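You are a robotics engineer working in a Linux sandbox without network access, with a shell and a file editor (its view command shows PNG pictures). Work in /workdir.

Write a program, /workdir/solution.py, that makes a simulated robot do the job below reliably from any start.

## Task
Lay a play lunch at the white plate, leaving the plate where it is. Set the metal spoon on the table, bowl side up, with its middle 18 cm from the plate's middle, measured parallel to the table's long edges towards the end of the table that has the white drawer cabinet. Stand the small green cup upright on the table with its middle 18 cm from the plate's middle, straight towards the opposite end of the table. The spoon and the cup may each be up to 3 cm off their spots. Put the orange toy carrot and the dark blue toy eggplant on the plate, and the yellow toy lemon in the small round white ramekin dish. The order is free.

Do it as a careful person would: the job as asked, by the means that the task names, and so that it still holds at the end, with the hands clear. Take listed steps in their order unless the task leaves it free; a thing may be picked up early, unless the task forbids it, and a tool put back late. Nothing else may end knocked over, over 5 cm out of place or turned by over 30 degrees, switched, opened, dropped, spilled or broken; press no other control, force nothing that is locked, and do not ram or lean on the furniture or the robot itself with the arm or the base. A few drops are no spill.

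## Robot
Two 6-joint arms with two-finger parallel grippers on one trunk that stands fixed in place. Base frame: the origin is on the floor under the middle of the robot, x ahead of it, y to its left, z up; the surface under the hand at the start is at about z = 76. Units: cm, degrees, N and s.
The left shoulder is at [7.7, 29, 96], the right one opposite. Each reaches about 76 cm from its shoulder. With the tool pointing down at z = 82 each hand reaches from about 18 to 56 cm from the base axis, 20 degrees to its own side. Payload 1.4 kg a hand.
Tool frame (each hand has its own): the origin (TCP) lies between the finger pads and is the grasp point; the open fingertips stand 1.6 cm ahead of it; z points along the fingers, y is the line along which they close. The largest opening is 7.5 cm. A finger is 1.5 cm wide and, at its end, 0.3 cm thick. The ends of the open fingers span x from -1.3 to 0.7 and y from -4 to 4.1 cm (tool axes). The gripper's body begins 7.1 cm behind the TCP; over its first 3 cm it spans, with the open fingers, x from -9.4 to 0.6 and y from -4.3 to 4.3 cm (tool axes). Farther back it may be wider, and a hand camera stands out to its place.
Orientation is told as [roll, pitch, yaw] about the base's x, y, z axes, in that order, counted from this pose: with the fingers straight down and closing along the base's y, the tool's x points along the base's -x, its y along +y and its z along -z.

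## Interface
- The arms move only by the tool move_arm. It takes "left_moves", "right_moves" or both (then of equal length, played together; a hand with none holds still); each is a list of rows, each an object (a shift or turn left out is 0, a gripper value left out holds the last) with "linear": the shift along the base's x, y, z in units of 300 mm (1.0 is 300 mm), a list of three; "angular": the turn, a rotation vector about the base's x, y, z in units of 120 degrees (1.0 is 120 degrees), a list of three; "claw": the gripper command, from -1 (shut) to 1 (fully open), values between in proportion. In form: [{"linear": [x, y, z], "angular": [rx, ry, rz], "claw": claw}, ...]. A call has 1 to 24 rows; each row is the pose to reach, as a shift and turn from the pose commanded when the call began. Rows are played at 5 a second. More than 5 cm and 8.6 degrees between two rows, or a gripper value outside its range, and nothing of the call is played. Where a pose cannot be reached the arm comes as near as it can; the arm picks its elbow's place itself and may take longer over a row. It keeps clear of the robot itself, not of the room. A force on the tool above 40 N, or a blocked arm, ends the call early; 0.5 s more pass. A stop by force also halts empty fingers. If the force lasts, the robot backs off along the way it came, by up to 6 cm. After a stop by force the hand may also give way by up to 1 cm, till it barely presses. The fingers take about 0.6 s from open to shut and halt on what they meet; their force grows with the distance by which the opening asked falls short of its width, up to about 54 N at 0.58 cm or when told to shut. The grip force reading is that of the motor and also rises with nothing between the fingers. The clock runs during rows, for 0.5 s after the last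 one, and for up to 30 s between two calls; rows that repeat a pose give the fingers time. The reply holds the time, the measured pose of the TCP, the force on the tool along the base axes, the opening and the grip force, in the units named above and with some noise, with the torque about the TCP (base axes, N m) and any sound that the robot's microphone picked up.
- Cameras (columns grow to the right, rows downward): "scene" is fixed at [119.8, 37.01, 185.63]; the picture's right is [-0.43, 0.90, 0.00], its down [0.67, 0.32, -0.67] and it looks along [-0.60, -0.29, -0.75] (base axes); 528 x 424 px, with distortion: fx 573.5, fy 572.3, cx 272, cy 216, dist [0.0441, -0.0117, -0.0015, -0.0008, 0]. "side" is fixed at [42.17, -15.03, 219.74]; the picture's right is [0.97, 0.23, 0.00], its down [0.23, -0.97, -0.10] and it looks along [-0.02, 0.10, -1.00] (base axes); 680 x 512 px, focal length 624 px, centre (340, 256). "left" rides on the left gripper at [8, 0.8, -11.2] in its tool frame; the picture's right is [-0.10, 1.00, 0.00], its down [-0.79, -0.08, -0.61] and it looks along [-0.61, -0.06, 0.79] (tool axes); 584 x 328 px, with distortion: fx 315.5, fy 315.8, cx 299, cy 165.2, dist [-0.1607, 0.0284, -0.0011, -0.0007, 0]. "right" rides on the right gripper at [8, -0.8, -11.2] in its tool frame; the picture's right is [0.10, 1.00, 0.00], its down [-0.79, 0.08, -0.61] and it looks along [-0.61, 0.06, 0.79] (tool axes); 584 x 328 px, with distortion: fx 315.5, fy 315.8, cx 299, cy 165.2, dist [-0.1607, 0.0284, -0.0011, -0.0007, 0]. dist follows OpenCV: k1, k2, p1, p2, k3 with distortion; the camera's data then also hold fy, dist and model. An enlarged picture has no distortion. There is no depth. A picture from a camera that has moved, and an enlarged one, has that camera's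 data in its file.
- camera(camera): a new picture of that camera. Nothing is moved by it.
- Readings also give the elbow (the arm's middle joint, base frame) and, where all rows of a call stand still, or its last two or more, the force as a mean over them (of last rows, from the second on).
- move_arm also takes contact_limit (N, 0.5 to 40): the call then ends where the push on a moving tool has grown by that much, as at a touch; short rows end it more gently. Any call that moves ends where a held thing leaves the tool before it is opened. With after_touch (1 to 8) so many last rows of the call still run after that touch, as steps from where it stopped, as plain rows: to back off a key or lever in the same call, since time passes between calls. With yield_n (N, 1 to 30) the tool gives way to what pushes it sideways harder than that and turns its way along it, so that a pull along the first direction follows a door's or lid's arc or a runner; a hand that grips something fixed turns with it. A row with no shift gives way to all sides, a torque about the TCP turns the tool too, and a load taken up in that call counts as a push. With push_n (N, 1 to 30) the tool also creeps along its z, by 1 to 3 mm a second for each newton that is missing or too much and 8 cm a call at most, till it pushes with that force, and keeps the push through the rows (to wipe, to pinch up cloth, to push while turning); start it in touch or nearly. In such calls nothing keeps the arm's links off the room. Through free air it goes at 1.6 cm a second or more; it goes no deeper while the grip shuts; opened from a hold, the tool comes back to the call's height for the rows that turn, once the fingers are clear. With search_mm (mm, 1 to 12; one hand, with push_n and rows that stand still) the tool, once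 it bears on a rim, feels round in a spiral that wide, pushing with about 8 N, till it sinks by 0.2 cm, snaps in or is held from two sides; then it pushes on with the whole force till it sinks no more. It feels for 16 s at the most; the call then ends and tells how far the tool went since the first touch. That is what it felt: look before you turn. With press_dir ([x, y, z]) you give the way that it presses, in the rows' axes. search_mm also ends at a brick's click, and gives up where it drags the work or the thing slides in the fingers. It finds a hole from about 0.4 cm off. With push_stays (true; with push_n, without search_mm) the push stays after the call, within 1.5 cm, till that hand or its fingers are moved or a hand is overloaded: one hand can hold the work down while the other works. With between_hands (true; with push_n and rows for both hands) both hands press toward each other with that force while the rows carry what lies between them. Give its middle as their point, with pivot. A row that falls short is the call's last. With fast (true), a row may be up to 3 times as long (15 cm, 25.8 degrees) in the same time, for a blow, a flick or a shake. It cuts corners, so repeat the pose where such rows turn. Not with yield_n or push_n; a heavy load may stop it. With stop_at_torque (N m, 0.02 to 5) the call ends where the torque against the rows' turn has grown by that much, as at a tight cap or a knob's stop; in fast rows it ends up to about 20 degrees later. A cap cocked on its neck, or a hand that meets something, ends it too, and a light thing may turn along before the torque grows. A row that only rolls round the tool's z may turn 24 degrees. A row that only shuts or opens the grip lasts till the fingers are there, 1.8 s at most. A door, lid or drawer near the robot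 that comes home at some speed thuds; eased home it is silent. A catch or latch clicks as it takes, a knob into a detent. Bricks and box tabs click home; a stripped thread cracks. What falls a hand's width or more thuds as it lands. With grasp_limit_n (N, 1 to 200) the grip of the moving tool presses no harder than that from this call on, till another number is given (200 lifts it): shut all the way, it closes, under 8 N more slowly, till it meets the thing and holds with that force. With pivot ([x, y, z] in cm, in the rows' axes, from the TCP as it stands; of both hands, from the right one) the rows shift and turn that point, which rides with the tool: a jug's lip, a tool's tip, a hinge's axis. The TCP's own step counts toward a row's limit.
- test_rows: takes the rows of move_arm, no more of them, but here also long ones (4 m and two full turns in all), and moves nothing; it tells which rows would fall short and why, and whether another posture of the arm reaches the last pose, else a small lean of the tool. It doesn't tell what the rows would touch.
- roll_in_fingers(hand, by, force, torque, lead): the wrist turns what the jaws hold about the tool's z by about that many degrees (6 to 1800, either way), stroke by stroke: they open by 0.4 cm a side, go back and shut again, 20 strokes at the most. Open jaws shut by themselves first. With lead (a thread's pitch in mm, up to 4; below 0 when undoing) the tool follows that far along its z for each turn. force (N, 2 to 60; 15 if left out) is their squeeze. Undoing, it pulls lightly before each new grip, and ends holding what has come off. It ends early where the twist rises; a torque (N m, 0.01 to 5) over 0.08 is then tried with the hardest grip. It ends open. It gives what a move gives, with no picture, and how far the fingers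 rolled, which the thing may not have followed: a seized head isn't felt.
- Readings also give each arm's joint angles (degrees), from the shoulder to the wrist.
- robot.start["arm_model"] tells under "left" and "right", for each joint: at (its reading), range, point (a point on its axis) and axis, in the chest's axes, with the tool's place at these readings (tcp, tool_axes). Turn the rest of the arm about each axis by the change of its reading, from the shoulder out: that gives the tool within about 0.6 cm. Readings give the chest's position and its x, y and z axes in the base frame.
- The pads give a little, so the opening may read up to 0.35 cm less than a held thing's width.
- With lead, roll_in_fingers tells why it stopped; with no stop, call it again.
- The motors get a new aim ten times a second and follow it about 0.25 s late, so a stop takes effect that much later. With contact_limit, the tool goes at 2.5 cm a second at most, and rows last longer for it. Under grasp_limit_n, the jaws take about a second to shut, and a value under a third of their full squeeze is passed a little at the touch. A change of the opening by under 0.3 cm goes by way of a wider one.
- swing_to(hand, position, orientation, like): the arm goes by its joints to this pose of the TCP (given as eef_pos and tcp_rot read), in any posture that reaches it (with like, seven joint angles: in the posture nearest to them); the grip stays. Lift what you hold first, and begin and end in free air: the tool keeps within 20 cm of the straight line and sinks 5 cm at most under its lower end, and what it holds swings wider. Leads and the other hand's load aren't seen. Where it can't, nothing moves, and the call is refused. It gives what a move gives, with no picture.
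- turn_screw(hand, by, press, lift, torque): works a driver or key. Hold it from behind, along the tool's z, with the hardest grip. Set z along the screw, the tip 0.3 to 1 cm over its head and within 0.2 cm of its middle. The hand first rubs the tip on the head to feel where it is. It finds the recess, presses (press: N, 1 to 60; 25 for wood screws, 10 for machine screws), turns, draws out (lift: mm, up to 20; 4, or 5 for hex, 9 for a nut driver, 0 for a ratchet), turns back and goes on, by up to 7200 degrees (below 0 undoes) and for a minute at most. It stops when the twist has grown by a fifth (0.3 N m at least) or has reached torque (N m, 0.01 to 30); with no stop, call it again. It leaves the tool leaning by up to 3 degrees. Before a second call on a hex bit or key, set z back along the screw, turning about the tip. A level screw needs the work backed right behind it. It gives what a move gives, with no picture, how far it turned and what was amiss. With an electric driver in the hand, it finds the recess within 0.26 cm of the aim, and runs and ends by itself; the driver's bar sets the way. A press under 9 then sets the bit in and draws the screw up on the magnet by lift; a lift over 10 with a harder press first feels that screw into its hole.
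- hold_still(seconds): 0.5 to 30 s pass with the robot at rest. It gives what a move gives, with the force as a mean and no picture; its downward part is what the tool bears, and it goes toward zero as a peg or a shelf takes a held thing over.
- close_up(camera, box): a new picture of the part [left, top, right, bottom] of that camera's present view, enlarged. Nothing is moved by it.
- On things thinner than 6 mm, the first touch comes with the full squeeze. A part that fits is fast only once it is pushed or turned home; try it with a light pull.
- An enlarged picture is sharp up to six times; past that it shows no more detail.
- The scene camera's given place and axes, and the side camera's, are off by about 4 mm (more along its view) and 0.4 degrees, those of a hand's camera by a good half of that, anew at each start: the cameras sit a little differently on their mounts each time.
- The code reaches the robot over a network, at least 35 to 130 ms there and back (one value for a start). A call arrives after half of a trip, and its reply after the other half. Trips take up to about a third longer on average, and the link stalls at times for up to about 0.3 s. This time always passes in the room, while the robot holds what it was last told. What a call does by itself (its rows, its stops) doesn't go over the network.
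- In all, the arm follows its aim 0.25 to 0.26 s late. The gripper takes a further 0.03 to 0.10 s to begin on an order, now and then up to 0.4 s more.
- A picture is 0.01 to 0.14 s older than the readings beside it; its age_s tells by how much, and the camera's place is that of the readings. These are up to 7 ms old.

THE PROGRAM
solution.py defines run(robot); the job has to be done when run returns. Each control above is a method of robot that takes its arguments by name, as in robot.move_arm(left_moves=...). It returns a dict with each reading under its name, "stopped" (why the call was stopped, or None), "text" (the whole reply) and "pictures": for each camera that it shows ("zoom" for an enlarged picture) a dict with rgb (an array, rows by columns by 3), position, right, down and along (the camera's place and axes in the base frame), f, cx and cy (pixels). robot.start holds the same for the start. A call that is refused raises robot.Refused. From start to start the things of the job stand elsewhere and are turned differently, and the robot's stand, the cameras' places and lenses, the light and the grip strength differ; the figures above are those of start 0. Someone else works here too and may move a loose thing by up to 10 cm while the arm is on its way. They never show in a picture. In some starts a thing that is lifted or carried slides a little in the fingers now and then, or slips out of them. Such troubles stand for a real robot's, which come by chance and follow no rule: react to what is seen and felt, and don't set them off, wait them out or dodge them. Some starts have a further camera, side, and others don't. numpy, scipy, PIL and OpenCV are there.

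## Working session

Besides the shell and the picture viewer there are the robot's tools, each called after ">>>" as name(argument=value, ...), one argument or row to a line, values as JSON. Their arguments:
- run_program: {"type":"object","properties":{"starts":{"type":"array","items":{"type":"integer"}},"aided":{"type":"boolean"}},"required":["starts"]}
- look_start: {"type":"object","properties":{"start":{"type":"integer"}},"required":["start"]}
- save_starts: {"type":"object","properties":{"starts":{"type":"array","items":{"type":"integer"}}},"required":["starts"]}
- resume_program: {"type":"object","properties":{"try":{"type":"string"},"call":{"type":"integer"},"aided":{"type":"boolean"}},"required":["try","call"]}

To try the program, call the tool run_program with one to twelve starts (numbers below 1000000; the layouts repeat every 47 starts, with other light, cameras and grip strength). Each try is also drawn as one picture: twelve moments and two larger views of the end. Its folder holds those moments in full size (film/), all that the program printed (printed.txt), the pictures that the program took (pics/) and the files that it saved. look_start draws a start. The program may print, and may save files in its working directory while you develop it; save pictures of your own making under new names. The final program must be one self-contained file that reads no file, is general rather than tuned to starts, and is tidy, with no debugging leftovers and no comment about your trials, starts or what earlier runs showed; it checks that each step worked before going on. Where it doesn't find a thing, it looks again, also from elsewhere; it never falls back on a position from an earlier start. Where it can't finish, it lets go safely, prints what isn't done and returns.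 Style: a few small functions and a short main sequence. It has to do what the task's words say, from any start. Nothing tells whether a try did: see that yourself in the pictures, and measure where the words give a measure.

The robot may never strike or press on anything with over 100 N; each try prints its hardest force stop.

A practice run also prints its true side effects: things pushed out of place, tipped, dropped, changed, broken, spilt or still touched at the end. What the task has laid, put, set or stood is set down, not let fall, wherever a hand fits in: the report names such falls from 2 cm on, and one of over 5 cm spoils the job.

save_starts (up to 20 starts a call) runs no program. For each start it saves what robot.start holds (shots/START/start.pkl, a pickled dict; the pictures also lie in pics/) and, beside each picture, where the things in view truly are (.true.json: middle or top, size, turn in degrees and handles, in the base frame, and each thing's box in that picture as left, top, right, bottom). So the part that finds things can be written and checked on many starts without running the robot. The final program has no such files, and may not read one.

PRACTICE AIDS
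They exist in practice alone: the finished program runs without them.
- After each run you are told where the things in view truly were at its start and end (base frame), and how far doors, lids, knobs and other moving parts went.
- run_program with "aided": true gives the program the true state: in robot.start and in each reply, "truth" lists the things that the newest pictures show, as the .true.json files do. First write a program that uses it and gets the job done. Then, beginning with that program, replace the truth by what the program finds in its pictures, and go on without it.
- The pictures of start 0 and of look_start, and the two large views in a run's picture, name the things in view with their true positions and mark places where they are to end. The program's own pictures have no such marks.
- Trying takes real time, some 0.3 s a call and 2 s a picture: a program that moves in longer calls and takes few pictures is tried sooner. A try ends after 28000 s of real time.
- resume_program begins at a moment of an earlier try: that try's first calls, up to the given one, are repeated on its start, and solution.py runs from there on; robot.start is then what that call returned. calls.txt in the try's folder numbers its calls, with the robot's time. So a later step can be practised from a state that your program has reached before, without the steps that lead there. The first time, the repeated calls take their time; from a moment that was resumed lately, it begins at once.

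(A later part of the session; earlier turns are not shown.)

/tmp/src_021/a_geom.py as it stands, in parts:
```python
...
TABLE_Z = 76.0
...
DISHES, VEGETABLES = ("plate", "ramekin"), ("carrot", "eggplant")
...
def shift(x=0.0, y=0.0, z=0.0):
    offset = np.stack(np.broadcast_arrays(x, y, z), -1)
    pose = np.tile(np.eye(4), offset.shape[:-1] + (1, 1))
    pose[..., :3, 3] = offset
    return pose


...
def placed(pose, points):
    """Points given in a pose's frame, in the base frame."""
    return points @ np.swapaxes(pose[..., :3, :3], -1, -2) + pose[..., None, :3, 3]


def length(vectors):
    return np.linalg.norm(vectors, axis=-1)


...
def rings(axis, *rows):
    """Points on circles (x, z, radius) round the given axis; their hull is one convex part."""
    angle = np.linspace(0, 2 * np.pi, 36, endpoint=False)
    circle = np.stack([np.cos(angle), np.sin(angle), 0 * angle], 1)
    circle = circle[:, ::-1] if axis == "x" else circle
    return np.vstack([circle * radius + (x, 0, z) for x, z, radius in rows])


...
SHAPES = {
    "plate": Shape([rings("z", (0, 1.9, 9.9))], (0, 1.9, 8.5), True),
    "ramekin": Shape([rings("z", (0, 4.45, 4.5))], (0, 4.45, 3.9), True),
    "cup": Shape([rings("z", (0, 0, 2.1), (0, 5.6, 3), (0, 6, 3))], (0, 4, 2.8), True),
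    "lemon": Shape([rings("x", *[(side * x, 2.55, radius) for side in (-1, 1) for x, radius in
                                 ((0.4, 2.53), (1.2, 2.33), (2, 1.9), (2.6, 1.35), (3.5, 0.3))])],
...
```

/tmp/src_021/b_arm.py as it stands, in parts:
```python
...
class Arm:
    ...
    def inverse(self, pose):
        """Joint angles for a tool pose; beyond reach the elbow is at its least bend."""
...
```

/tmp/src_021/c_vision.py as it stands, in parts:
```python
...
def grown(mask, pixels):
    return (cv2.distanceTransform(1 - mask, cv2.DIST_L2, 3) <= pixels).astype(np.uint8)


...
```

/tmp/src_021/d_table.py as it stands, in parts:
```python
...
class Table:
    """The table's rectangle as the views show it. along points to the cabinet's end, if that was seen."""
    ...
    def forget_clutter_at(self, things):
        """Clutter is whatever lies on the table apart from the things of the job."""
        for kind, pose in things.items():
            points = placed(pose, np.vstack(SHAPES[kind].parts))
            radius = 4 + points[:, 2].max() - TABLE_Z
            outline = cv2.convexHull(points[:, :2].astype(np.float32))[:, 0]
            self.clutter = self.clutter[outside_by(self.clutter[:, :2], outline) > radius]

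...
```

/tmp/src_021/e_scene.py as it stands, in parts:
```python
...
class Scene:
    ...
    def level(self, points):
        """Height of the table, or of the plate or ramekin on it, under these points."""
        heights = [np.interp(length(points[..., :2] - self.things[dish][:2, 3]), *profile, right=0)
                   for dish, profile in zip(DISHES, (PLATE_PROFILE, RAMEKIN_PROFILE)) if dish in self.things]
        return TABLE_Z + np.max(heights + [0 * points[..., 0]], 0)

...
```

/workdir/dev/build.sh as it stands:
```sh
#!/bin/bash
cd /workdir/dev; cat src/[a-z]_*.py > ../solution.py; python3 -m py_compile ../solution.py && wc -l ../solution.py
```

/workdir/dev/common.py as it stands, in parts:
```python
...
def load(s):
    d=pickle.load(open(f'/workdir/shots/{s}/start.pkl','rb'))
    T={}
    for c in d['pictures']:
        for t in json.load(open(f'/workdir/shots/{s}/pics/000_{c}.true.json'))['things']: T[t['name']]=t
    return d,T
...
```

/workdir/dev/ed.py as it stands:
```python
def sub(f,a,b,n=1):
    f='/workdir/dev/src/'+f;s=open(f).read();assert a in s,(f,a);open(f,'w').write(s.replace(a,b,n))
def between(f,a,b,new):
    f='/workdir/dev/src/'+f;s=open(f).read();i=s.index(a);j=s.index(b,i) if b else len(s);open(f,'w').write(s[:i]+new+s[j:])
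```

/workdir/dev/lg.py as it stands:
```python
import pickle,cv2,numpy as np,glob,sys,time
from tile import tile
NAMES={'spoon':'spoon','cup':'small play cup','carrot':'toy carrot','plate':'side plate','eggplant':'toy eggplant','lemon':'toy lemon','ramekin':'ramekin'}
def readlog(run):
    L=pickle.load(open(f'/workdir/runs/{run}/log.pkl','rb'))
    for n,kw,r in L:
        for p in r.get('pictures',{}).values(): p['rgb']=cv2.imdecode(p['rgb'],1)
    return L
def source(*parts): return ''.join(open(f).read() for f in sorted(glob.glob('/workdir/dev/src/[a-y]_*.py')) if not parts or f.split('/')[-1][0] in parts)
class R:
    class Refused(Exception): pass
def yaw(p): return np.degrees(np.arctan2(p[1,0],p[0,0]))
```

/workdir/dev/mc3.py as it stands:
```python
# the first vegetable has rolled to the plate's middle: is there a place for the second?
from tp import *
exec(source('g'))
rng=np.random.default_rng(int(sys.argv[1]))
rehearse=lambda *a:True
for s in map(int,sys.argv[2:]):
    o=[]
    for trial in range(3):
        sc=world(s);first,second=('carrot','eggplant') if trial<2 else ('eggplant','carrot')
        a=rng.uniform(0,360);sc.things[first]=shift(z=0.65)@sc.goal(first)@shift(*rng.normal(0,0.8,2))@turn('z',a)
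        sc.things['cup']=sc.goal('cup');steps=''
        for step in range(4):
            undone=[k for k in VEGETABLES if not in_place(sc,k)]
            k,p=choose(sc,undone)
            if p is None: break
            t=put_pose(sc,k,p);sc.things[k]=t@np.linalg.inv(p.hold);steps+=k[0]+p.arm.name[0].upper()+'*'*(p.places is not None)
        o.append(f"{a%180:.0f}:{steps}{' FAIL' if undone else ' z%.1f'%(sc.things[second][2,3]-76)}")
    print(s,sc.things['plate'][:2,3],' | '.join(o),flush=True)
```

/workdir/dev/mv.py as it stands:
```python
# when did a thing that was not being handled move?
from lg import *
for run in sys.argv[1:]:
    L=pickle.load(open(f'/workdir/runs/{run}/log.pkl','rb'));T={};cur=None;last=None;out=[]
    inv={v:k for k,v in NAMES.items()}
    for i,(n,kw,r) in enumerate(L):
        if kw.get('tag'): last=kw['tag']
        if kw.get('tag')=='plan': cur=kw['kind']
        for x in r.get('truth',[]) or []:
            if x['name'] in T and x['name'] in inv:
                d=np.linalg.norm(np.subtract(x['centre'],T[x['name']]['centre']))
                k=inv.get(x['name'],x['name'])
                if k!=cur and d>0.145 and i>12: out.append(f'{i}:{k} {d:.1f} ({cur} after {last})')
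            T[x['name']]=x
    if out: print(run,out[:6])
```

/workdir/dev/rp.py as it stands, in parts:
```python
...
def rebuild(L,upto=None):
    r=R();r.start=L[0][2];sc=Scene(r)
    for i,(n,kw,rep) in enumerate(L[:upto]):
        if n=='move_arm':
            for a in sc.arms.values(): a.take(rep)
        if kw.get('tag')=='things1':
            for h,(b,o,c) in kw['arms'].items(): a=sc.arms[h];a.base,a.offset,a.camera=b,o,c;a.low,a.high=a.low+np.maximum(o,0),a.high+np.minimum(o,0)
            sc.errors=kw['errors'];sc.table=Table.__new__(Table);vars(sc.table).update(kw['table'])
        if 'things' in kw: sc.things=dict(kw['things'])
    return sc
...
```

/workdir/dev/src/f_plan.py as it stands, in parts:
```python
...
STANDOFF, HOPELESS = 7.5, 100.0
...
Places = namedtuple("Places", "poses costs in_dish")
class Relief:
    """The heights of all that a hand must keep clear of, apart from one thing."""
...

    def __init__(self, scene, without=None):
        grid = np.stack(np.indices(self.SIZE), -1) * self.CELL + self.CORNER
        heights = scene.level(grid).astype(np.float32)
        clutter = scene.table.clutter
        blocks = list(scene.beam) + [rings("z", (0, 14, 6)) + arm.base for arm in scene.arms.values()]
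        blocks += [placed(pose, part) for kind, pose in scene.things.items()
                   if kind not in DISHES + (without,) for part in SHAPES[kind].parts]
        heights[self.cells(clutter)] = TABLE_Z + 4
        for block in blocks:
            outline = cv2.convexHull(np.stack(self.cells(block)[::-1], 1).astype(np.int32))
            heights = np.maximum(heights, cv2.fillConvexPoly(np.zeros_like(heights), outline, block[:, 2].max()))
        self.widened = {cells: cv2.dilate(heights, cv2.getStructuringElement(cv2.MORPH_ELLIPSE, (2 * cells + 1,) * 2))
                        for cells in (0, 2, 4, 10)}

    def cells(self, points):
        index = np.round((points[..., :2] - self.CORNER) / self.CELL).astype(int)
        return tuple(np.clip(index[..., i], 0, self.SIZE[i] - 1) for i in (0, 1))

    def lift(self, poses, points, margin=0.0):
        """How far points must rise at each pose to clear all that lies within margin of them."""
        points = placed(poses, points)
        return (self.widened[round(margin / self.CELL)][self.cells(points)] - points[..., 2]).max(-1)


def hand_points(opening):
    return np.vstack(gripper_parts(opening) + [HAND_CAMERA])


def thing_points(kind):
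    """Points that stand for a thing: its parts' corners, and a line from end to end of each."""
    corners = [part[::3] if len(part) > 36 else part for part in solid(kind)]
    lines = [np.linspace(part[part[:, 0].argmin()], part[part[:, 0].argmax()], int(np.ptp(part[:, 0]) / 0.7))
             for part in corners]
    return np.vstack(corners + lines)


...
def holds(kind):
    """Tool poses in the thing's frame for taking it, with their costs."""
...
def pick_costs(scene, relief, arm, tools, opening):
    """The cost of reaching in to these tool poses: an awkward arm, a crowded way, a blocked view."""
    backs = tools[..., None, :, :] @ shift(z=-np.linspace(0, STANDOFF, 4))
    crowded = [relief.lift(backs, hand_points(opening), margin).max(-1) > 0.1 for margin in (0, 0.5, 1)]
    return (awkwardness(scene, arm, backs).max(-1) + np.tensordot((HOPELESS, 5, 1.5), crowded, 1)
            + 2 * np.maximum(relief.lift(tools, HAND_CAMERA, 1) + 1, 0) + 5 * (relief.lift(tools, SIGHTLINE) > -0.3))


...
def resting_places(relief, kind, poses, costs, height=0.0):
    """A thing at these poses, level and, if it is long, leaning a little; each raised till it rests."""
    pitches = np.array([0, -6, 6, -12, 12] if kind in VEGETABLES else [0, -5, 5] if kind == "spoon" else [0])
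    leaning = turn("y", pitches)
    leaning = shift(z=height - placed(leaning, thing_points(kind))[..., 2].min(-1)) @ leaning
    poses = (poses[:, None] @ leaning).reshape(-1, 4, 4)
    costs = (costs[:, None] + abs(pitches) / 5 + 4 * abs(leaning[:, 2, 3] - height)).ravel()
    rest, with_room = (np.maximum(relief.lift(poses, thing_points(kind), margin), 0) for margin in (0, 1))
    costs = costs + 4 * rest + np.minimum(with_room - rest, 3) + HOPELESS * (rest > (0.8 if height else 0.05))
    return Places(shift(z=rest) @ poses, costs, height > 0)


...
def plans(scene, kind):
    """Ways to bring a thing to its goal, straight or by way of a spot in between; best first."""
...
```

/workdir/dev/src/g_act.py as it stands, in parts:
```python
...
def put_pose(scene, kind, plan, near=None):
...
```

```bash
cd /workdir/dev; python3 ev.py $(ls ../runs | grep ^022) | cut -c1-220; python3 mv.py $(ls ../runs | grep ^022) | cut -c1-300; grep -c . o0.txt; grep FAIL o0.txt; python3 - <<'E'
from rp import *
np.set_printoptions(precision=2,suppress=True,linewidth=200)
L=readlog('022_start787657');T={};show=0
for i,(n,kw,r) in enumerate(L):
    for x in r.get('truth',[]) or []: T[x['name']]=x
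    if kw.get('tag')=='plan': print(i,'plan',kw['kind'],kw['arm'],round(np.degrees(np.arccos(-kw['hold'][2,2]))))
    if kw.get('tag')=='put' and kw['kind'] in VEGETABLES: print(i,'put',kw['kind'],kw['pose'][:3,3],round(yaw(kw['pose'])),'pitch',round(np.degrees(kw['pose'][2,0])),'short',kw['short'],T[NAMES[kw['kind']]]['centre']);show=i+5
    if i<show and n=='move_arm': print(i,T['toy carrot']['centre'],T['toy carrot']['yaw'],T['toy eggplant']['centre'],T['toy eggplant']['yaw'])
ims=[list(r['pictures'].values())[0]['rgb'] for n,kw,r in L if n=='close_up'][-9:]
cv2.imwrite('/tmp/a.png',np.hstack(ims[0:1]+ims[3:4])[...,::-1])
E
```

```text
start106762 spoon 0.5 cup 0.7 car 2.9 egg 3.8 lem 0.3 plate 0.0 ram 0.0 falls ['lem0.6'] weak []  [(106, 'scene', ['plate']), (109, 'side', []), (157, 'scene', ['plate'])]
start169224 spoon 0.8 cup 0.1 car 2.9 egg 3.0 lem 0.1 plate 0.0 ram 0.0 falls ['car1.4', 'lem0.8'] weak []  [(52, 'scene', ['cup']), (55, 'left', [])]
start29381 spoon 0.4 cup 0.9 car 2.3 egg 3.9 lem 0.1 plate 0.0 ram 0.1 falls ['lem0.8'] weak ['spo0.29'] [(219, 'the spoon is not where')] 
start375814 spoon 0.3 cup 0.5 car 2.1 egg 4.3 lem 0.2 plate 0.0 ram 0.1 falls ['lem0.9'] weak []  [(52, 'scene', ['cup']), (55, 'left', [])]
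start604734 spoon 0.7 cup 0.5 car 3.9 egg 2.9 lem 0.2 plate 0.0 ram 0.0 falls ['lem0.8'] weak []  
start609090 spoon 1.9 cup 0.5 car 3.8 egg 3.2 lem 0.2 plate 0.0 ram 0.0 falls ['lem0.7'] weak []  
start668868 spoon 1.2 cup 0.8 car 3.8 egg 2.1 lem 0.2 plate 0.0 ram 0.0 falls [] weak []  [(54, 'scene', ['lemon']), (57, 'left', ['lemon']), (60, 'scene', ['lemon'])]
start704119 spoon 0.4 cup 0.2 car 3.5 egg 3.0 lem 0.1 plate 0.0 ram 0.0 falls ['lem0.6'] weak []  
start787657 spoon 0.8 cup 0.6 car 3.3 egg 5.5 lem 0.4 plate 0.0 ram 0.1 falls ['lem1.2', 'car1.4'] weak ['spo0.00'] [(199, 'the spoon is not where')] 
start835632 spoon 0.7 cup 0.4 car 3.5 egg 3.7 lem 0.3 plate 0.0 ram 0.3 falls ['lem0.6'] weak []  [(52, 'scene', ['cup']), (55, 'left', [])]
start928774 spoon 0.4 cup 0.6 car 2.3 egg 3.9 lem 0.4 plate 0.0 ram 0.0 falls ['lem0.7'] weak []  
start978804 spoon 0.8 cup 0.3 car 4.1 egg 3.2 lem 0.2 plate 0.2 ram 0.1 falls ['lem1.1'] weak []  
022_start787657 ['287:eggplant 0.2 (carrot after carried)', '293:eggplant 2.8 (carrot after put)']
022_start835632 ['184:ramekin 0.3 (lemon after put)']
022_start978804 ['86:plate 0.2 (carrot after put)']
54
60 plan eggplant right 50
91 put eggplant [59.63 -4.44 76.58] 30 pitch 0 short 0.03249757735421819 [59.5, -5.0, 78.2]
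92 [30.5, 4.9, 78.0] 23.0 [59.5, -5.0, 78.2] 32.0
93 [30.5, 4.9, 78.0] 23.0 [59.5, -5.0, 78.2] 32.0
94 [30.5, 4.9, 78.0] 23.0 [59.5, -5.0, 78.2] 32.0
105 plan lemon right 0
152 plan cup left 30
192 plan spoon right 20
215 plan spoon right 10
261 plan carrot right 0
292 put carrot [58.31 -8.42 78.17] -90 pitch -12 short 0.4307062184757329 [58.4, -9.6, 80.5]
293 [58.9, -9.2, 79.0] -90.0 [58.0, -2.6, 77.9] 36.0
294 [58.8, -9.2, 79.1] -89.0 [58.0, -2.6, 77.9] 37.0
295 [58.8, -9.2, 79.1] -89.0 [58.0, -2.6, 77.9] 37.0
```

View /tmp/a.png

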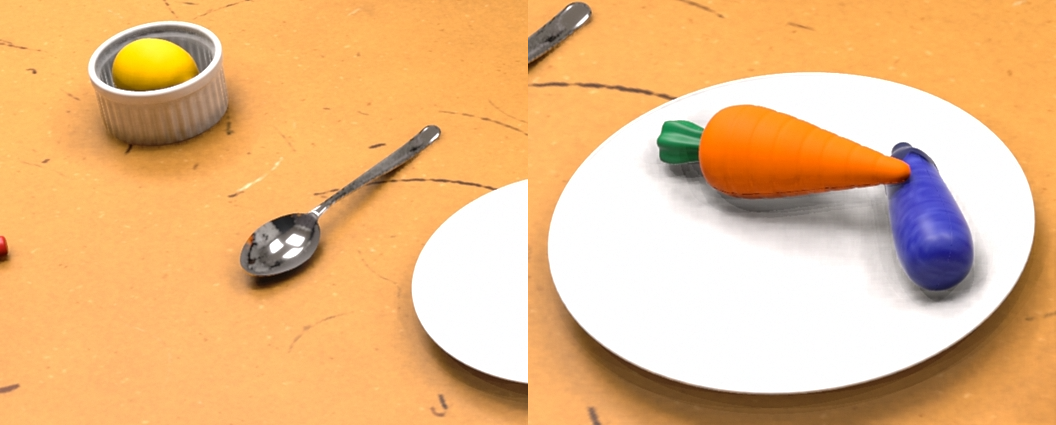

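```bash
cd /workdir/dev; python3 - <<'E'
from ed import *
between('f_plan.py','    def __init__(self, scene, without=None):','    def cells(','''    def __init__(self, scene, without=None):
        blocks = list(scene.beam) + [rings("z", (0, 14, 6)) + arm.base for arm in scene.arms.values()]
        blocks += [placed(pose, part) for kind, pose in scene.things.items()
                   if kind not in DISHES + (without,) for part in SHAPES[kind].parts]
        tops = np.zeros(self.SIZE, np.float32)
        tops[self.cells(scene.table.clutter)] = TABLE_Z + 4
        for block in blocks:
            outline = cv2.convexHull(np.stack(self.cells(block)[::-1], 1).astype(np.int32))
            tops = np.maximum(tops, cv2.fillConvexPoly(np.zeros_like(tops), outline, block[:, 2].max()))
        self.taken = grown((tops > 0).astype(np.uint8), 2)
        heights = np.maximum(tops, scene.level(np.stack(np.indices(self.SIZE), -1) * self.CELL + self.CORNER))
        self.widened = {cells: cv2.dilate(heights, cv2.getStructuringElement(cv2.MORPH_ELLIPSE, (2 * cells + 1,) * 2))
                        for cells in (0, 2, 4, 10)}

''')
sub('f_plan.py','''    def lift(self, poses''','''    def covers_something(self, poses, points):
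        """Whether, at each pose, any of the points lies over something other than table and dishes."""
        return self.taken[self.cells(placed(poses, points))].any(-1)

    def lift(self, poses''')
sub('f_plan.py','''    costs = costs + 4 * rest + np.minimum(with_room - rest, 3) + HOPELESS * (rest > (0.8 if height else 0.05))
    return Places(shift(z=rest) @ poses, costs, height > 0)
''','''    unfit = (rest > (0.8 if height else 0.05)) | relief.covers_something(poses, thing_points(kind))
    costs = costs + 4 * rest + np.minimum(with_room - rest, 3) + HOPELESS * unfit
    return Places(shift(z=rest) @ poses, costs, height > 0)
''')
E
python3 - <<'E'
from rp import *
exec(source('g'))
L=readlog('022_start787657');sc=rebuild(L,260)
t=time.time();Relief(sc);print(time.time()-t)
for c,p in plans(sc,'carrot')[:5]:
    T=put_pose(sc,'carrot',p)@np.linalg.inv(p.hold);print(round(c,1),p.arm.name,p.places is not None,T[:3,3].round(1),round(yaw(T)))
E
pkill -f mc2.py; (python3 mc3.py 1 $(seq 0 2 33) > o0.txt 2>&1 & python3 mc3.py 2 $(seq 1 2 33) > o1.txt 2>&1; wait); cat o0.txt o1.txt | grep -E 'FAIL|z[2-9]'; cat o0.txt o1.txt | wc -l
```

```text
0.33776140213012695
57.2 right True [45.5 -1.1 76. ] 30
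57.5 right True [39.5 -1.1 76. ] 30
57.5 left True [39.5 10.9 76. ] 60
57.7 left True [45.5  4.9 76. ] 30
58.0 left True [39.5 10.9 76. ] 60
21 [57.2 18.8] 161:eL z2.1 | 140:eL z0.9 | 2:cL z1.1
31 [61.3 -7. ] 18:eR z0.6 | 1:eR z1.0 | 74:cR z2.2
34
```

```bash
cd /workdir/dev; sed -i "s/        if 'things' in kw: sc.things=dict(kw\['things'\])/        if 'things' in kw: sc.things=dict(kw['things'])\n        if kw.get('tag')=='look' and sc.table is not None: sc.table.forget_clutter_at(sc.things)/" rp.py; python3 - <<'E'
from rp import *
exec(source('g'))
L=readlog('022_start787657');sc=rebuild(L,260)
for c,p in plans(sc,'carrot')[:5]:
    T=put_pose(sc,'carrot',p)@np.linalg.inv(p.hold);print(round(c,1),p.arm.name,p.places is not None,T[:3,3].round(1),round(yaw(T)))
E
```

```text
8.4 right False [ 60.2 -10.2  77.8] 10
12.4 right False [ 60.2 -10.2  77.8] 10
17.0 right True [33.5 10.9 76. ] 60
17.1 right True [33.5  4.9 76. ] 60
17.3 left True [39.5 10.9 76. ] -120
```

```bash
cd /workdir/dev; ./build.sh; cat > cl.py <<'E'
# clutter near the goals and things
from rp import *
import os
for run in [r for r in sorted(os.listdir('../runs')) if r[:3] in sys.argv[1:]]:
    L=pickle.load(open(f'/workdir/runs/{run}/log.pkl','rb'))
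    t=[kw for _,kw,_ in L if kw.get('tag')=='things1'][0];tb=Table.__new__(Table);vars(tb).update(t['table'])
    first=next(i for i,(_,kw,_) in enumerate(L) if kw.get('tag')=='plan');things=[kw['things'] for _,kw,_ in L[:first] if 'things' in kw][-1]
    tb.forget_clutter_at(things);c=tb.clutter[:,:2];p=things['plate'][:2,3]
    d=lambda q:length(c-q).min()
    o=dict(spoongoal=d(p+18*tb.along[:2]),cupgoal=d(p-18*tb.along[:2]),**{k:d(v[:2,3]) for k,v in things.items()})
    o={k:round(v) for k,v in o.items() if v<(14 if 'goal' in k else 10)}
    if o: print(run,o)
E
python3 cl.py 017 018 019 020 021 022
```

```text
1313 ../solution.py
021_start285 {'carrot': 10}
```

>>> run_program(
  starts=[714386,371375,798398,111882,151249,355860,703739,479427,836660,929263,396258,418692],
  aided=true,
)

```text
start 714386: the program ran to its end; ended at 291 s after 235 calls; force stops 0; side effects: none; picture: runs/023_start714386/film.png
truly, at the start (base frame, cm): spoon middle [32.6, -24.9, 76.9], turned -30.0 degrees; work table top [85.0, -30.0, 76.0], turned -90.0 degrees; small play cup middle [44.0, 17.9, 79.0], turned 86.0 degrees; toy carrot middle [34.0, 8.2, 78.0], turned 100.0 degrees; side plate middle [69.5, -6.3, 77.0], turned -90.0 degrees; toy eggplant middle [34.5, 25.5, 77.6], turned -118.0 degrees; toy lemon middle [37.9, -46.5, 78.5], turned -56.0 degrees; ramekin middle [58.6, -42.9, 78.3], turned -2.0 degrees
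truly, at the end (base frame, cm): spoon middle [68.8, -24.5, 76.9], turned 3.0 degrees; work table top [85.0, -30.0, 76.0], turned -90.0 degrees; small play cup middle [69.4, 11.0, 79.0], turned 81.0 degrees; toy carrot middle [68.3, -3.8, 78.6], turned 30.0 degrees; side plate middle [69.5, -6.3, 77.0], turned -90.0 degrees; toy eggplant middle [71.3, -9.0, 78.2], turned -147.0 degrees; toy lemon middle [58.2, -43.0, 79.3], turned 0.0 degrees; ramekin middle [58.6, -42.9, 78.3], turned -2.0 degrees
no side
Setback: the spoon is not where it was
The lunch is laid.
real 574 cpu 69 calls 290

start 371375: the program ran to its end; ended at 272 s after 203 calls; force stops 0; side effects: none; picture: runs/023_start371375/film.png
truly, at the start (base frame, cm): spoon middle [45.4, -15.0, 76.9], turned -30.0 degrees; work table top [85.0, -30.0, 76.0], turned -90.0 degrees; small play cup middle [45.8, 27.9, 79.0], turned -128.0 degrees; toy carrot middle [34.1, 7.5, 78.0], turned -39.0 degrees; side plate middle [58.4, 3.0, 77.0], turned -90.0 degrees; toy eggplant middle [37.4, 19.6, 77.6], turned 82.0 degrees; toy lemon middle [30.4, -39.0, 78.5], turned -36.0 degrees; ramekin middle [52.2, -34.9, 78.3], turned -63.0 degrees
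truly, at the end (base frame, cm): spoon middle [58.3, -15.0, 76.9], turned -1.0 degrees; work table top [85.0, -30.0, 76.0], turned -90.0 degrees; small play cup middle [58.3, 21.0, 79.0], turned -133.0 degrees; toy carrot middle [56.5, 0.2, 78.6], turned -30.0 degrees; side plate middle [58.4, 3.0, 77.0], turned -90.0 degrees; toy eggplant middle [59.2, 5.9, 78.2], turned 162.0 degrees; toy lemon middle [52.1, -35.0, 79.3], turned -50.0 degrees; ramekin middle [52.2, -34.9, 78.3], turned -62.0 degrees
no side
The lunch is laid.
real 548 cpu 64 calls 252

start 798398: the program ran to its end; ended at 258 s after 199 calls; force stops 0; side effects: none; picture: runs/023_start798398/film.png
truly, at the start (base frame, cm): spoon middle [33.5, -2.7, 76.9], turned -30.0 degrees; work table top [85.0, -20.0, 76.0], turned -90.0 degrees; small play cup middle [40.4, 32.9, 79.0], turned -34.0 degrees; toy carrot middle [37.1, 12.0, 78.0], turned 0.0 degrees; side plate middle [61.6, 9.8, 77.0], turned -90.0 degrees; toy eggplant middle [36.8, 20.3, 77.6], turned -85.0 degrees; toy lemon middle [33.7, -16.1, 78.5], turned -89.0 degrees; ramekin middle [53.6, -36.0, 78.3], turned 113.0 degrees
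truly, at the end (base frame, cm): spoon middle [61.1, -8.9, 76.9], turned 6.0 degrees; work table top [85.0, -20.0, 76.0], turned -90.0 degrees; small play cup middle [61.5, 27.8, 79.0], turned -33.0 degrees; toy carrot middle [59.8, 6.9, 78.6], turned -31.0 degrees; side plate middle [61.6, 9.8, 77.0], turned -90.0 degrees; toy eggplant middle [60.2, 13.2, 78.2], turned -12.0 degrees; toy lemon middle [53.5, -35.9, 79.3], turned -180.0 degrees; ramekin middle [53.6, -36.0, 78.3], turned 113.0 degrees; recorder power switch middle [32.9, -82.9, 82.4], turned to -11.0 degrees (shut -11.0, open 11.0); memory stick middle [38.9, -82.9, 83.9], turned -90.0 degrees
truly, parts that move: recorder power switch turns from -11 (shut) to 11 (open) degrees: -11 at the start, -11 to -11 on the way, -11 at the end; tilt lock knob turns from 0 (shut) to 90 (open) degrees: 0 at the start, 0 to 0 on the way, 0 at the end
no side
The lunch is laid.
real 565 cpu 71 calls 249

start 111882: the program ran to its end; ended at 308 s after 248 calls; force stops 0; side effects: none; picture: runs/023_start111882/film.png
truly, at the start (base frame, cm): spoon middle [33.5, -4.7, 76.9], turned -30.0 degrees; work table top [85.0, -25.0, 76.0], turned -90.0 degrees; small play cup middle [52.5, 35.2, 79.0], turned 164.0 degrees; toy carrot middle [29.9, 8.8, 78.0], turned 156.0 degrees; side plate middle [71.0, 1.3, 77.0], turned -90.0 degrees; toy eggplant middle [30.0, 28.0, 77.6], turned 155.0 degrees; toy lemon middle [41.0, -34.0, 78.5], turned 165.0 degrees; ramekin middle [57.8, -44.3, 78.3], turned 111.0 degrees
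truly, at the end (base frame, cm): spoon middle [70.8, -16.5, 76.9], turned 10.0 degrees; work table top [85.0, -25.0, 76.0], turned -90.0 degrees; small play cup middle [70.8, 19.4, 79.0], turned 145.0 degrees; toy carrot middle [69.6, 4.6, 78.6], turned 158.0 degrees; side plate middle [71.0, 1.3, 77.0], turned -90.0 degrees; toy eggplant middle [30.0, 28.0, 77.6], turned 155.0 degrees; toy lemon middle [57.7, -44.4, 79.3], turned -178.0 degrees; ramekin middle [57.8, -44.3, 78.3], turned 111.0 degrees; recorder power switch middle [32.9, -87.9, 82.4], turned to -11.0 degrees (shut -11.0, open 11.0)
truly, parts that move: recorder power switch turns from -11 (shut) to 11 (open) degrees: -11 at the start, -11 to -11 on the way, -11 at the end
no side
Not done: eggplant
real 631 cpu 83 calls 307

start 151249: the program ran to its end; ended at 264 s after 220 calls; force stops 0; side effects: none; picture: runs/023_start151249/film.png
truly, at the start (base frame, cm): spoon middle [38.0, 17.3, 76.9], turned 15.0 degrees; work table top [81.3, 46.0, 76.0], turned -45.0 degrees; small play cup middle [12.4, 51.2, 79.0], turned 172.0 degrees; toy carrot middle [23.5, 28.7, 78.0], turned 73.0 degrees; side plate middle [51.3, 50.8, 77.0], turned -45.0 degrees; toy eggplant middle [20.2, 43.1, 77.6], turned -169.0 degrees; toy lemon middle [47.7, 3.8, 78.5], turned 140.0 degrees; ramekin middle [68.9, 16.6, 78.3], turned -59.0 degrees
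truly, at the end (base frame, cm): spoon middle [63.6, 37.3, 76.9], turned 32.0 degrees; work table top [81.3, 46.0, 76.0], turned -45.0 degrees; small play cup middle [39.4, 62.9, 79.0], turned 153.0 degrees; toy carrot middle [48.1, 51.1, 78.6], turned 109.0 degrees; side plate middle [51.3, 50.8, 77.0], turned -45.0 degrees; toy eggplant middle [54.5, 50.7, 78.2], turned 101.0 degrees; toy lemon middle [68.7, 16.5, 79.3], turned 170.0 degrees; ramekin middle [68.9, 16.5, 78.3], turned -58.0 degrees
The lunch is laid.
real 581 cpu 67 calls 269

start 355860: the program ran to its end; ended at 305 s after 239 calls; force stops 0; side effects: none; picture: runs/023_start355860/film.png
truly, at the start (base frame, cm): spoon middle [31.5, -12.5, 76.9], turned -30.0 degrees; work table top [85.0, -25.0, 76.0], turned -90.0 degrees; small play cup middle [47.0, 29.5, 79.0], turned -137.0 degrees; toy carrot middle [30.6, 4.7, 78.0], turned -110.0 degrees; side plate middle [63.8, -5.9, 77.0], turned -90.0 degrees; toy eggplant middle [29.0, 25.0, 77.6], turned -121.0 degrees; toy lemon middle [37.8, -36.7, 78.5], turned -147.0 degrees; ramekin middle [53.1, -41.4, 78.3], turned -94.0 degrees
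truly, at the end (base frame, cm): spoon middle [62.0, -24.4, 76.9], turned 10.0 degrees; work table top [85.0, -25.0, 76.0], turned -90.0 degrees; small play cup middle [63.5, 12.7, 79.0], turned -150.0 degrees; toy carrot middle [61.5, -3.7, 78.6], turned -146.0 degrees; side plate middle [63.8, -5.9, 77.0], turned -90.0 degrees; toy eggplant middle [63.3, -9.6, 78.2], turned -150.0 degrees; toy lemon middle [52.9, -41.2, 79.3], turned -180.0 degrees; ramekin middle [53.1, -41.4, 78.3], turned -94.0 degrees; recorder power switch middle [32.9, -87.9, 82.4], turned to -11.0 degrees (shut -11.0, open 11.0)
truly, parts that move: recorder power switch turns from -11 (shut) to 11 (open) degrees: -11 at the start, -11 to -11 on the way, -11 at the end
The lunch is laid.
real 621 cpu 79 calls 288

start 703739: the program ran to its end; ended at 292 s after 240 calls; force stops 0; side effects: none; picture: runs/023_start703739/film.png
truly, at the start (base frame, cm): spoon middle [47.3, -16.3, 76.9], turned -30.0 degrees; work table top [85.0, -25.0, 76.0], turned -90.0 degrees; small play cup middle [35.2, 33.7, 79.0], turned 122.0 degrees; toy carrot middle [34.4, 7.1, 78.0], turned 52.0 degrees; side plate middle [64.4, 14.0, 77.0], turned -90.0 degrees; toy eggplant middle [47.4, 20.6, 77.6], turned 162.0 degrees; toy lemon middle [35.6, -40.5, 78.5], turned 70.0 degrees; ramekin middle [59.2, -39.1, 78.3], turned 54.0 degrees
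truly, at the end (base frame, cm): spoon middle [64.2, -4.4, 76.9], turned 19.0 degrees; work table top [85.0, -25.0, 76.0], turned -90.0 degrees; small play cup middle [64.4, 31.6, 79.0], turned 110.0 degrees; toy carrot middle [63.8, 16.4, 78.6], turned 179.0 degrees; side plate middle [64.4, 14.0, 77.0], turned -90.0 degrees; toy eggplant middle [64.7, 10.3, 78.2], turned -169.0 degrees; toy lemon middle [59.0, -39.1, 79.3], turned -2.0 degrees; ramekin middle [59.2, -39.1, 78.3], turned 54.0 degrees; recorder power switch middle [32.9, -87.9, 82.4], turned to -11.0 degrees (shut -11.0, open 11.0)
truly, parts that move: recorder power switch turns from -11 (shut) to 11 (open) degrees: -11 at the start, -11 to -11 on the way, -11 at the end
Setback: the spoon is not where it was
The lunch is laid.
real 601 cpu 74 calls 293

start 479427: the program ran to its end; ended at 335 s after 241 calls; force stops 0; side effects: none; picture: runs/023_start479427/film.png
truly, at the start (base frame, cm): spoon middle [30.4, -8.2, 76.9], turned -30.0 degrees; work table top [80.0, -25.0, 76.0], turned -90.0 degrees; small play cup middle [52.0, 25.9, 79.0], turned -161.0 degrees; toy carrot middle [28.3, 9.0, 78.0], turned -13.0 degrees; side plate middle [62.8, -5.5, 77.0], turned -90.0 degrees; toy eggplant middle [39.6, 25.6, 77.6], turned 176.0 degrees; toy lemon middle [32.1, -35.0, 78.5], turned 36.0 degrees; ramekin middle [46.4, -21.6, 78.3], turned 176.0 degrees
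truly, at the end (base frame, cm): spoon middle [61.4, -24.0, 76.9], turned 180.0 degrees; work table top [80.0, -25.0, 76.0], turned -90.0 degrees; small play cup middle [63.4, 12.9, 79.0], turned -178.0 degrees; toy carrot middle [60.2, -3.9, 78.6], turned -139.0 degrees; side plate middle [62.8, -5.5, 77.0], turned -90.0 degrees; toy eggplant middle [64.9, -9.9, 78.4], turned 143.0 degrees; toy lemon middle [46.4, -21.9, 79.3], turned -10.0 degrees; ramekin middle [46.3, -21.8, 78.3], turned 177.0 degrees; recorder power switch middle [27.9, -87.9, 82.4], turned to -11.0 degrees (shut -11.0, open 11.0); memory stick middle [33.9, -87.9, 83.9], turned -90.0 degrees
truly, parts that move: recorder power switch turns from -11 (shut) to 11 (open) degrees: -11 at the start, -11 to -11 on the way, -11 at the end
The lunch is laid.
real 691 cpu 86 calls 290

start 836660: the program ran to its end; ended at 269 s after 213 calls; force stops 0; side effects: none; picture: runs/023_start836660/film.png
truly, at the start (base frame, cm): spoon middle [44.5, -16.4, 76.9], turned -30.0 degrees; work table top [85.0, -20.0, 76.0], turned -90.0 degrees; small play cup middle [50.8, 37.6, 79.0], turned -163.0 degrees; toy carrot middle [33.5, 2.0, 78.0], turned -85.0 degrees; side plate middle [60.1, 13.9, 77.0], turned -90.0 degrees; toy eggplant middle [34.0, 26.8, 77.6], turned 89.0 degrees; toy lemon middle [28.5, -32.2, 78.5], turned -106.0 degrees; ramekin middle [44.8, -37.3, 78.3], turned -167.0 degrees; memory stick middle [38.9, -82.9, 83.9], turned -90.0 degrees
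truly, at the end (base frame, cm): spoon middle [60.2, -4.3, 76.9], turned 9.0 degrees; work table top [85.0, -20.0, 76.0], turned -90.0 degrees; small play cup middle [59.8, 32.4, 79.0], turned -178.0 degrees; toy carrot middle [58.4, 11.5, 78.6], turned -31.0 degrees; side plate middle [60.1, 13.9, 77.0], turned -90.0 degrees; toy eggplant middle [61.1, 16.9, 78.2], turned 160.0 degrees; toy lemon middle [44.2, -37.4, 79.3], turned 90.0 degrees; ramekin middle [44.7, -37.4, 78.3], turned -167.0 degrees; recorder power switch middle [32.9, -82.9, 82.4], turned to -11.0 degrees (shut -11.0, open 11.0)
truly, parts that move: recorder power switch turns from -11 (shut) to 11 (open) degrees: -11 at the start, -11 to -11 on the way, -11 at the end
no side
The lunch is laid.
real 562 cpu 64 calls 262

start 929263: the program ran to its end; ended at 273 s after 218 calls; force stops 0; side effects: none; picture: runs/023_start929263/film.png
truly, at the start (base frame, cm): spoon middle [32.8, -5.7, 76.9], turned -30.0 degrees; work table top [80.0, -20.0, 76.0], turned -90.0 degrees; small play cup middle [35.8, 38.5, 79.0], turned -174.0 degrees; toy carrot middle [27.7, 9.1, 78.0], turned -123.0 degrees; side plate middle [57.4, 18.3, 77.0], turned -90.0 degrees; toy eggplant middle [40.8, 20.1, 77.6], turned -167.0 degrees; toy lemon middle [28.6, -32.4, 78.5], turned 170.0 degrees; ramekin middle [44.5, -37.1, 78.3], turned 65.0 degrees
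truly, at the end (base frame, cm): spoon middle [56.8, 0.5, 76.9], turned -20.0 degrees; work table top [80.0, -20.0, 76.0], turned -90.0 degrees; small play cup middle [57.3, 36.6, 79.0], turned 174.0 degrees; toy carrot middle [53.7, 18.6, 78.6], turned -120.0 degrees; side plate middle [57.3, 18.3, 77.0], turned -91.0 degrees; toy eggplant middle [60.0, 16.1, 78.2], turned -158.0 degrees; toy lemon middle [44.3, -37.0, 79.3], turned 99.0 degrees; ramekin middle [44.5, -37.1, 78.3], turned 65.0 degrees; recorder power switch middle [27.9, -82.9, 82.4], turned to -11.0 degrees (shut -11.0, open 11.0)
truly, parts that move: recorder power switch turns from -11 (shut) to 11 (open) degrees: -11 at the start, -11 to -11 on the way, -11 at the end
The lunch is laid.
real 613 cpu 74 calls 267

start 396258: the program ran to its end; ended at 307 s after 225 calls; force stops 0; side effects: none; picture: runs/023_start396258/film.png
truly, at the start (base frame, cm): spoon middle [38.7, -12.5, 76.9], turned -30.0 degrees; work table top [80.0, -25.0, 76.0], turned -90.0 degrees; small play cup middle [44.8, 17.0, 79.0], turned -137.0 degrees; toy carrot middle [27.3, 9.6, 78.0], turned 89.0 degrees; side plate middle [66.5, 0.1, 77.0], turned -90.0 degrees; toy eggplant middle [30.6, 28.1, 77.6], turned -48.0 degrees; toy lemon middle [34.7, -42.2, 78.5], turned -148.0 degrees; ramekin middle [49.0, -45.2, 78.3], turned -69.0 degrees
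truly, at the end (base frame, cm): spoon middle [66.2, -18.4, 76.9], turned 10.0 degrees; work table top [80.0, -25.0, 76.0], turned -90.0 degrees; small play cup middle [66.2, 18.0, 79.0], turned -126.0 degrees; toy carrot middle [64.5, 2.0, 78.6], turned 40.0 degrees; side plate middle [66.5, 0.1, 77.0], turned -90.0 degrees; toy eggplant middle [65.9, -4.7, 78.2], turned -15.0 degrees; toy lemon middle [49.1, -45.4, 79.3], turned -140.0 degrees; ramekin middle [49.0, -45.3, 78.3], turned -68.0 degrees; recorder power switch middle [27.9, -87.9, 82.4], turned to -11.0 degrees (shut -11.0, open 11.0); memory stick middle [33.9, -87.9, 83.9], turned -90.0 degrees
truly, parts that move: recorder power switch turns from -11 (shut) to 11 (open) degrees: -11 at the start, -11 to -11 on the way, -11 at the end
no side
The lunch is laid.
real 638 cpu 78 calls 277

start 418692: the program ran to its end; ended at 260 s after 212 calls; force stops 0; side effects: none; picture: runs/023_start418692/film.png
truly, at the start (base frame, cm): spoon middle [44.3, -16.8, 76.9], turned -30.0 degrees; work table top [85.0, -25.0, 76.0], turned -90.0 degrees; small play cup middle [40.8, 32.7, 79.0], turned -117.0 degrees; toy carrot middle [37.0, 0.3, 78.0], turned -74.0 degrees; side plate middle [56.6, 5.4, 77.0], turned -90.0 degrees; toy eggplant middle [45.1, 20.8, 77.6], turned 178.0 degrees; toy lemon middle [27.6, -36.9, 78.5], turned 43.0 degrees; ramekin middle [51.2, -38.2, 78.3], turned 61.0 degrees
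truly, at the end (base frame, cm): spoon middle [56.4, -12.2, 76.9], turned -1.0 degrees; work table top [85.0, -25.0, 76.0], turned -90.0 degrees; small play cup middle [56.7, 23.0, 79.0], turned -127.0 degrees; toy carrot middle [56.4, 8.0, 78.6], turned 0.0 degrees; side plate middle [56.6, 5.4, 77.0], turned -90.0 degrees; toy eggplant middle [56.0, 2.1, 78.2], turned 170.0 degrees; toy lemon middle [51.2, -38.4, 79.3], turned -51.0 degrees; ramekin middle [51.2, -38.2, 78.3], turned 61.0 degrees; recorder power switch middle [32.9, -87.9, 82.4], turned to -11.0 degrees (shut -11.0, open 11.0)
truly, parts that move: recorder power switch turns from -11 (shut) to 11 (open) degrees: -11 at the start, -11 to -11 on the way, -11 at the end
no side
The lunch is laid.
real 549 cpu 64 calls 261
```

```bash
cd /workdir/dev; python3 ev.py $(ls ../runs | grep ^023) | cut -c1-200; python3 mv.py $(ls ../runs | grep ^023) | cut -c1-300; python3 sh.py 023_start111882 | cut -c1-170 | grep -E 'PLAN|look|put'; python3 - <<'E'
from rp import *
exec(source('g'))
np.set_printoptions(precision=1,suppress=True,linewidth=200)
L=readlog('023_start111882');sc=rebuild(L)
for i,(n,kw,r) in enumerate(L):
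    if n=='test_rows': print(i,r['text'][:200])
print({k:(v[:3,3],round(yaw(v))) for k,v in sc.things.items()})
for a in sc.arms.values(): print(a.name,a.offset,a.low,a.high,a.base)
print([(round(c,1),p.arm.name,p.places is not None) for c,p in plans(sc,'eggplant')])
rel=Relief(sc,'eggplant');a=sc.arms['left']
for hold,cost in zip(*holds('eggplant')):
    t=sc.things['eggplant']@hold;backs=t@shift(z=-np.linspace(0,STANDOFF,4))
    print(round(np.degrees(np.arccos(-hold[2,2]))),round(float(pick_costs(sc,rel,a,t[None],5.8)[0])),a.inverse(backs[0]),a.inverse(backs[-1]),rel.lift(backs,hand_points(5.8)).max().round(1))
E
```

```text
start111882 spoon 0.3 cup 0.2 car 3.6 egg 48.9 lem 0.1 plate 0.0 ram 0.0 falls [] weak []  [(52, 'scene', ['eggplant']), (55, 'left', [])]
start151249 spoon 0.9 cup 1.0 car 3.2 egg 3.2 lem 0.2 plate 0.0 ram 0.1 falls ['lem0.8'] weak ['egg0.66']  
start355860 spoon 1.9 cup 0.7 car 3.2 egg 3.7 lem 0.3 plate 0.0 ram 0.0 falls ['lem0.7'] weak []  
start371375 spoon 0.1 cup 0.1 car 3.4 egg 3.0 lem 0.1 plate 0.0 ram 0.0 falls ['lem1.0'] weak []  
start396258 spoon 0.6 cup 0.3 car 2.8 egg 4.8 lem 0.1 plate 0.0 ram 0.1 falls ['lem0.7'] weak ['egg0.72']  [(52, 'scene', ['cup']), (55, 'left', ['cup']), (58, 'scene', ['cup'])]
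start418692 spoon 0.4 cup 0.4 car 2.6 egg 3.4 lem 0.2 plate 0.0 ram 0.0 falls ['lem0.9'] weak []  
start479427 spoon 1.5 cup 0.7 car 3.1 egg 4.9 lem 0.1 plate 0.0 ram 0.2 falls ['lem0.6'] weak []  
start703739 spoon 0.4 cup 0.4 car 2.5 egg 3.7 lem 0.2 plate 0.0 ram 0.0 falls ['lem0.6'] weak ['spo0.60'] [(239, 'the spoon is not where')] 
start714386 spoon 0.7 cup 0.7 car 2.8 egg 3.2 lem 0.4 plate 0.0 ram 0.0 falls ['lem1.0'] weak ['spo0.00'] [(238, 'the spoon is not where')] [(52, 'scene', ['cup']), (55, 'left', [])]
start798398 spoon 0.9 cup 0.1 car 3.4 egg 3.7 lem 0.1 plate 0.0 ram 0.0 falls ['lem0.8'] weak []  [(52, 'scene', ['cup']), (55, 'left', [])]
start836660 spoon 0.2 cup 0.6 car 2.9 egg 3.2 lem 0.5 plate 0.0 ram 0.1 falls ['lem0.8'] weak []  
start929263 spoon 0.5 cup 0.3 car 3.6 egg 3.5 lem 0.2 plate 0.1 ram 0.0 falls ['lem1.0'] weak []  
023_start479427 ['135:ramekin 0.2 (lemon after put)']
52 44.0 look scene missing ['eggplant']
55 69.7 look left missing []
58 71.3 PLAN lemon right tilt 20 
82 97.2    put [ 58.79 -44.88  77.31] short 0.20 true [57.7, -44.4, 79.8]
94 103.6 look scene missing []
96 103.6 PLAN cup left tilt 50 
127 137.4    put [71.99 18.91 76.29] short 0.36 true [70.8, 19.4, 79.0]
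139 144.8 look scene missing []
141 144.8 PLAN carrot left tilt 10 relay
171 178.8    put [45.39  4.54 76.07] short 0.17 true [43.9, 4.9, 78.2]
183 185.4 look scene missing []
185 185.4 PLAN carrot left tilt 50 
210 215.8    put [71.38  4.02 76.78] short 0.13 true [69.6, 4.5, 78.6]
223 224.6 look scene missing []
225 224.6 PLAN spoon left tilt 10 relay
250 253.9    put [47.29 12.73 76.  ] short 0.13 true [45.7, 12.8, 77.1]
262 260.4 look scene missing []
264 260.4 PLAN spoon right tilt 44 
294 298.1    put [ 72.02 -17.06  76.23] short 0.33 true [70.8, -16.6, 76.9]
306 305.3 look scene missing []
57 every row is in reach
95 every row is in reach
140 every row is in reach
184 every row is in reach
224 every row is in reach
263 every row is in reach
{'plate': (array([71.7,  0.8, 76. ]), -3), 'ramekin': (array([ 58.6, -44.7,  76. ]), 0), 'carrot': (array([70.6,  4.1, 76.6]), 159), 'eggplant': (array([30.9, 27.4, 76. ]), 155), 'lemon': (array([ 58.4, -44.7,  76.8]), -177), 'cup': (array([71.5, 18.9, 76. ]), -6), 'spoon': (array([ 71.7, -17. ,  76. ]), 11)}
left [-0.2  0.2 -0.2 -2.7 -1.1 -2.6] [-148.   -87.8   23.8  -88.     2.  -118. ] [172.8 118.  174.8  85.3 176.9 115.4] [ 6.1 29.8 96. ]
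right [-0.3  0.1 -0.1 -1.2 -0.8 -1.6] [-148.   -87.9   23.8  -88.     2.  -118. ] [172.7 118.  174.9  86.8 177.2 116.4] [  6.6 -30.4  95.9]
[]
20 325 [ -8.6   1.3 168.4  -6.6  79.1 148.1] [-14.9 -29.2 162.9  30.7  77.3 141.9] 0.3
10 275 [ -3.7   1.8 159.9   9.5  85.2 151.8] [ -5.9 -19.5 152.9  37.9  84.9 149.6] -0.3
0 360 [  0.4   6.4 150.8  22.8  90.  155.4] [  0.4  -8.4 142.2  46.2  90.  155.4] -0.3
10 532 [  3.6  12.6 141.1  35.6  93.6 158.9] [  4.7   2.9 130.7  55.9  93.4 160. ] -0.3
20 755 [  6.1  20.1 131.2  47.7  96.3 162.2] [  7.8  14.4 118.7  66.1  95.8 163.8] -0.3
30 1032 [  8.   28.5 121.2  59.3  98.4 165.3] [ 10.   26.2 106.3  76.7  97.4 167. ] -0.3
38 1293 [  9.3  35.5 113.1  68.4  99.6 167.6] [ 11.3  35.8  95.9  85.5  98.3 169.2] -0.3
44 1514 [ 10.1  41.  106.9  75.1 100.3 169.2] [ 12.1  43.2  87.8  92.3  98.9 170.7] -0.3
50 1762 [ 10.7  46.6 100.7  81.7 100.8 170.8] [ 12.8  50.8  79.2  99.3  99.3 172.1] -0.3
55 2103 [ 11.2  51.4  95.5  87.3 101.2 172. ] [ 13.3  57.3  71.7 105.4  99.5 173.2] 0.5
60 2370 [ 11.6  56.2  90.3  92.8 101.5 173.3] [ 13.7  64.2  63.5 111.9  99.8 174.3] 1.9
20 0 [ 10.4  36.7 112.4  50.4  94.9 -13.7] [ 11.4  31.8 100.8  67.   94.6 -12.7] -0.3
10 0 [  9.1  27.9 122.5  39.2  92.7 -15.6] [  9.7  19.9 113.4  56.3  92.6 -15. ] -0.3
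0 0 [  7.4  19.7 132.5  27.8  90.  -17.5] [  7.4   8.3 125.6  46.1  90.  -17.5] -0.3
10 1 [  5.3  11.7 142.2  16.6  86.7 -19.3] [  4.2  -3.5 137.   37.2  86.5 -20.4] -0.3
20 13 [  2.6   4.9 151.7   4.8  82.5 -21.1] [ -0.3 -15.1 147.9  29.   81.6 -23.9] -0.3
30 119 [ -0.9   0.  160.9  -8.5  77.4 -22.7] [ -6.8 -26.3 158.2  21.9  74.8 -28.2] 4.3
38 130 [ -4.2  -1.2 168.1 -21.2  72.5 -23.7] [-14.1 -34.6 166.   17.3  67.2 -32.5] 21.6
44 236 [ -7.2   0.9 173.1 -33.3  68.3 -24.3] [-21.1 -39.6 171.5  14.3  60.  -36.7] 26.1
50 243 [-10.5   7.8 177.8 -49.7  63.7 -24.5] [-29.5 -42.3 176.4  11.2  51.5 -41.9] 28.3
55 250 [-13.4  19.7 181.  -68.9  59.4 -24.4] [-37.4 -40.9 180.    7.4  43.5 -47.6] 30.2
60 258 [-16.6  39.1 183.  -94.5  55.  -23.9] [-45.9 -32.8 182.8   0.3  35.1 -55.2] 32.1
```

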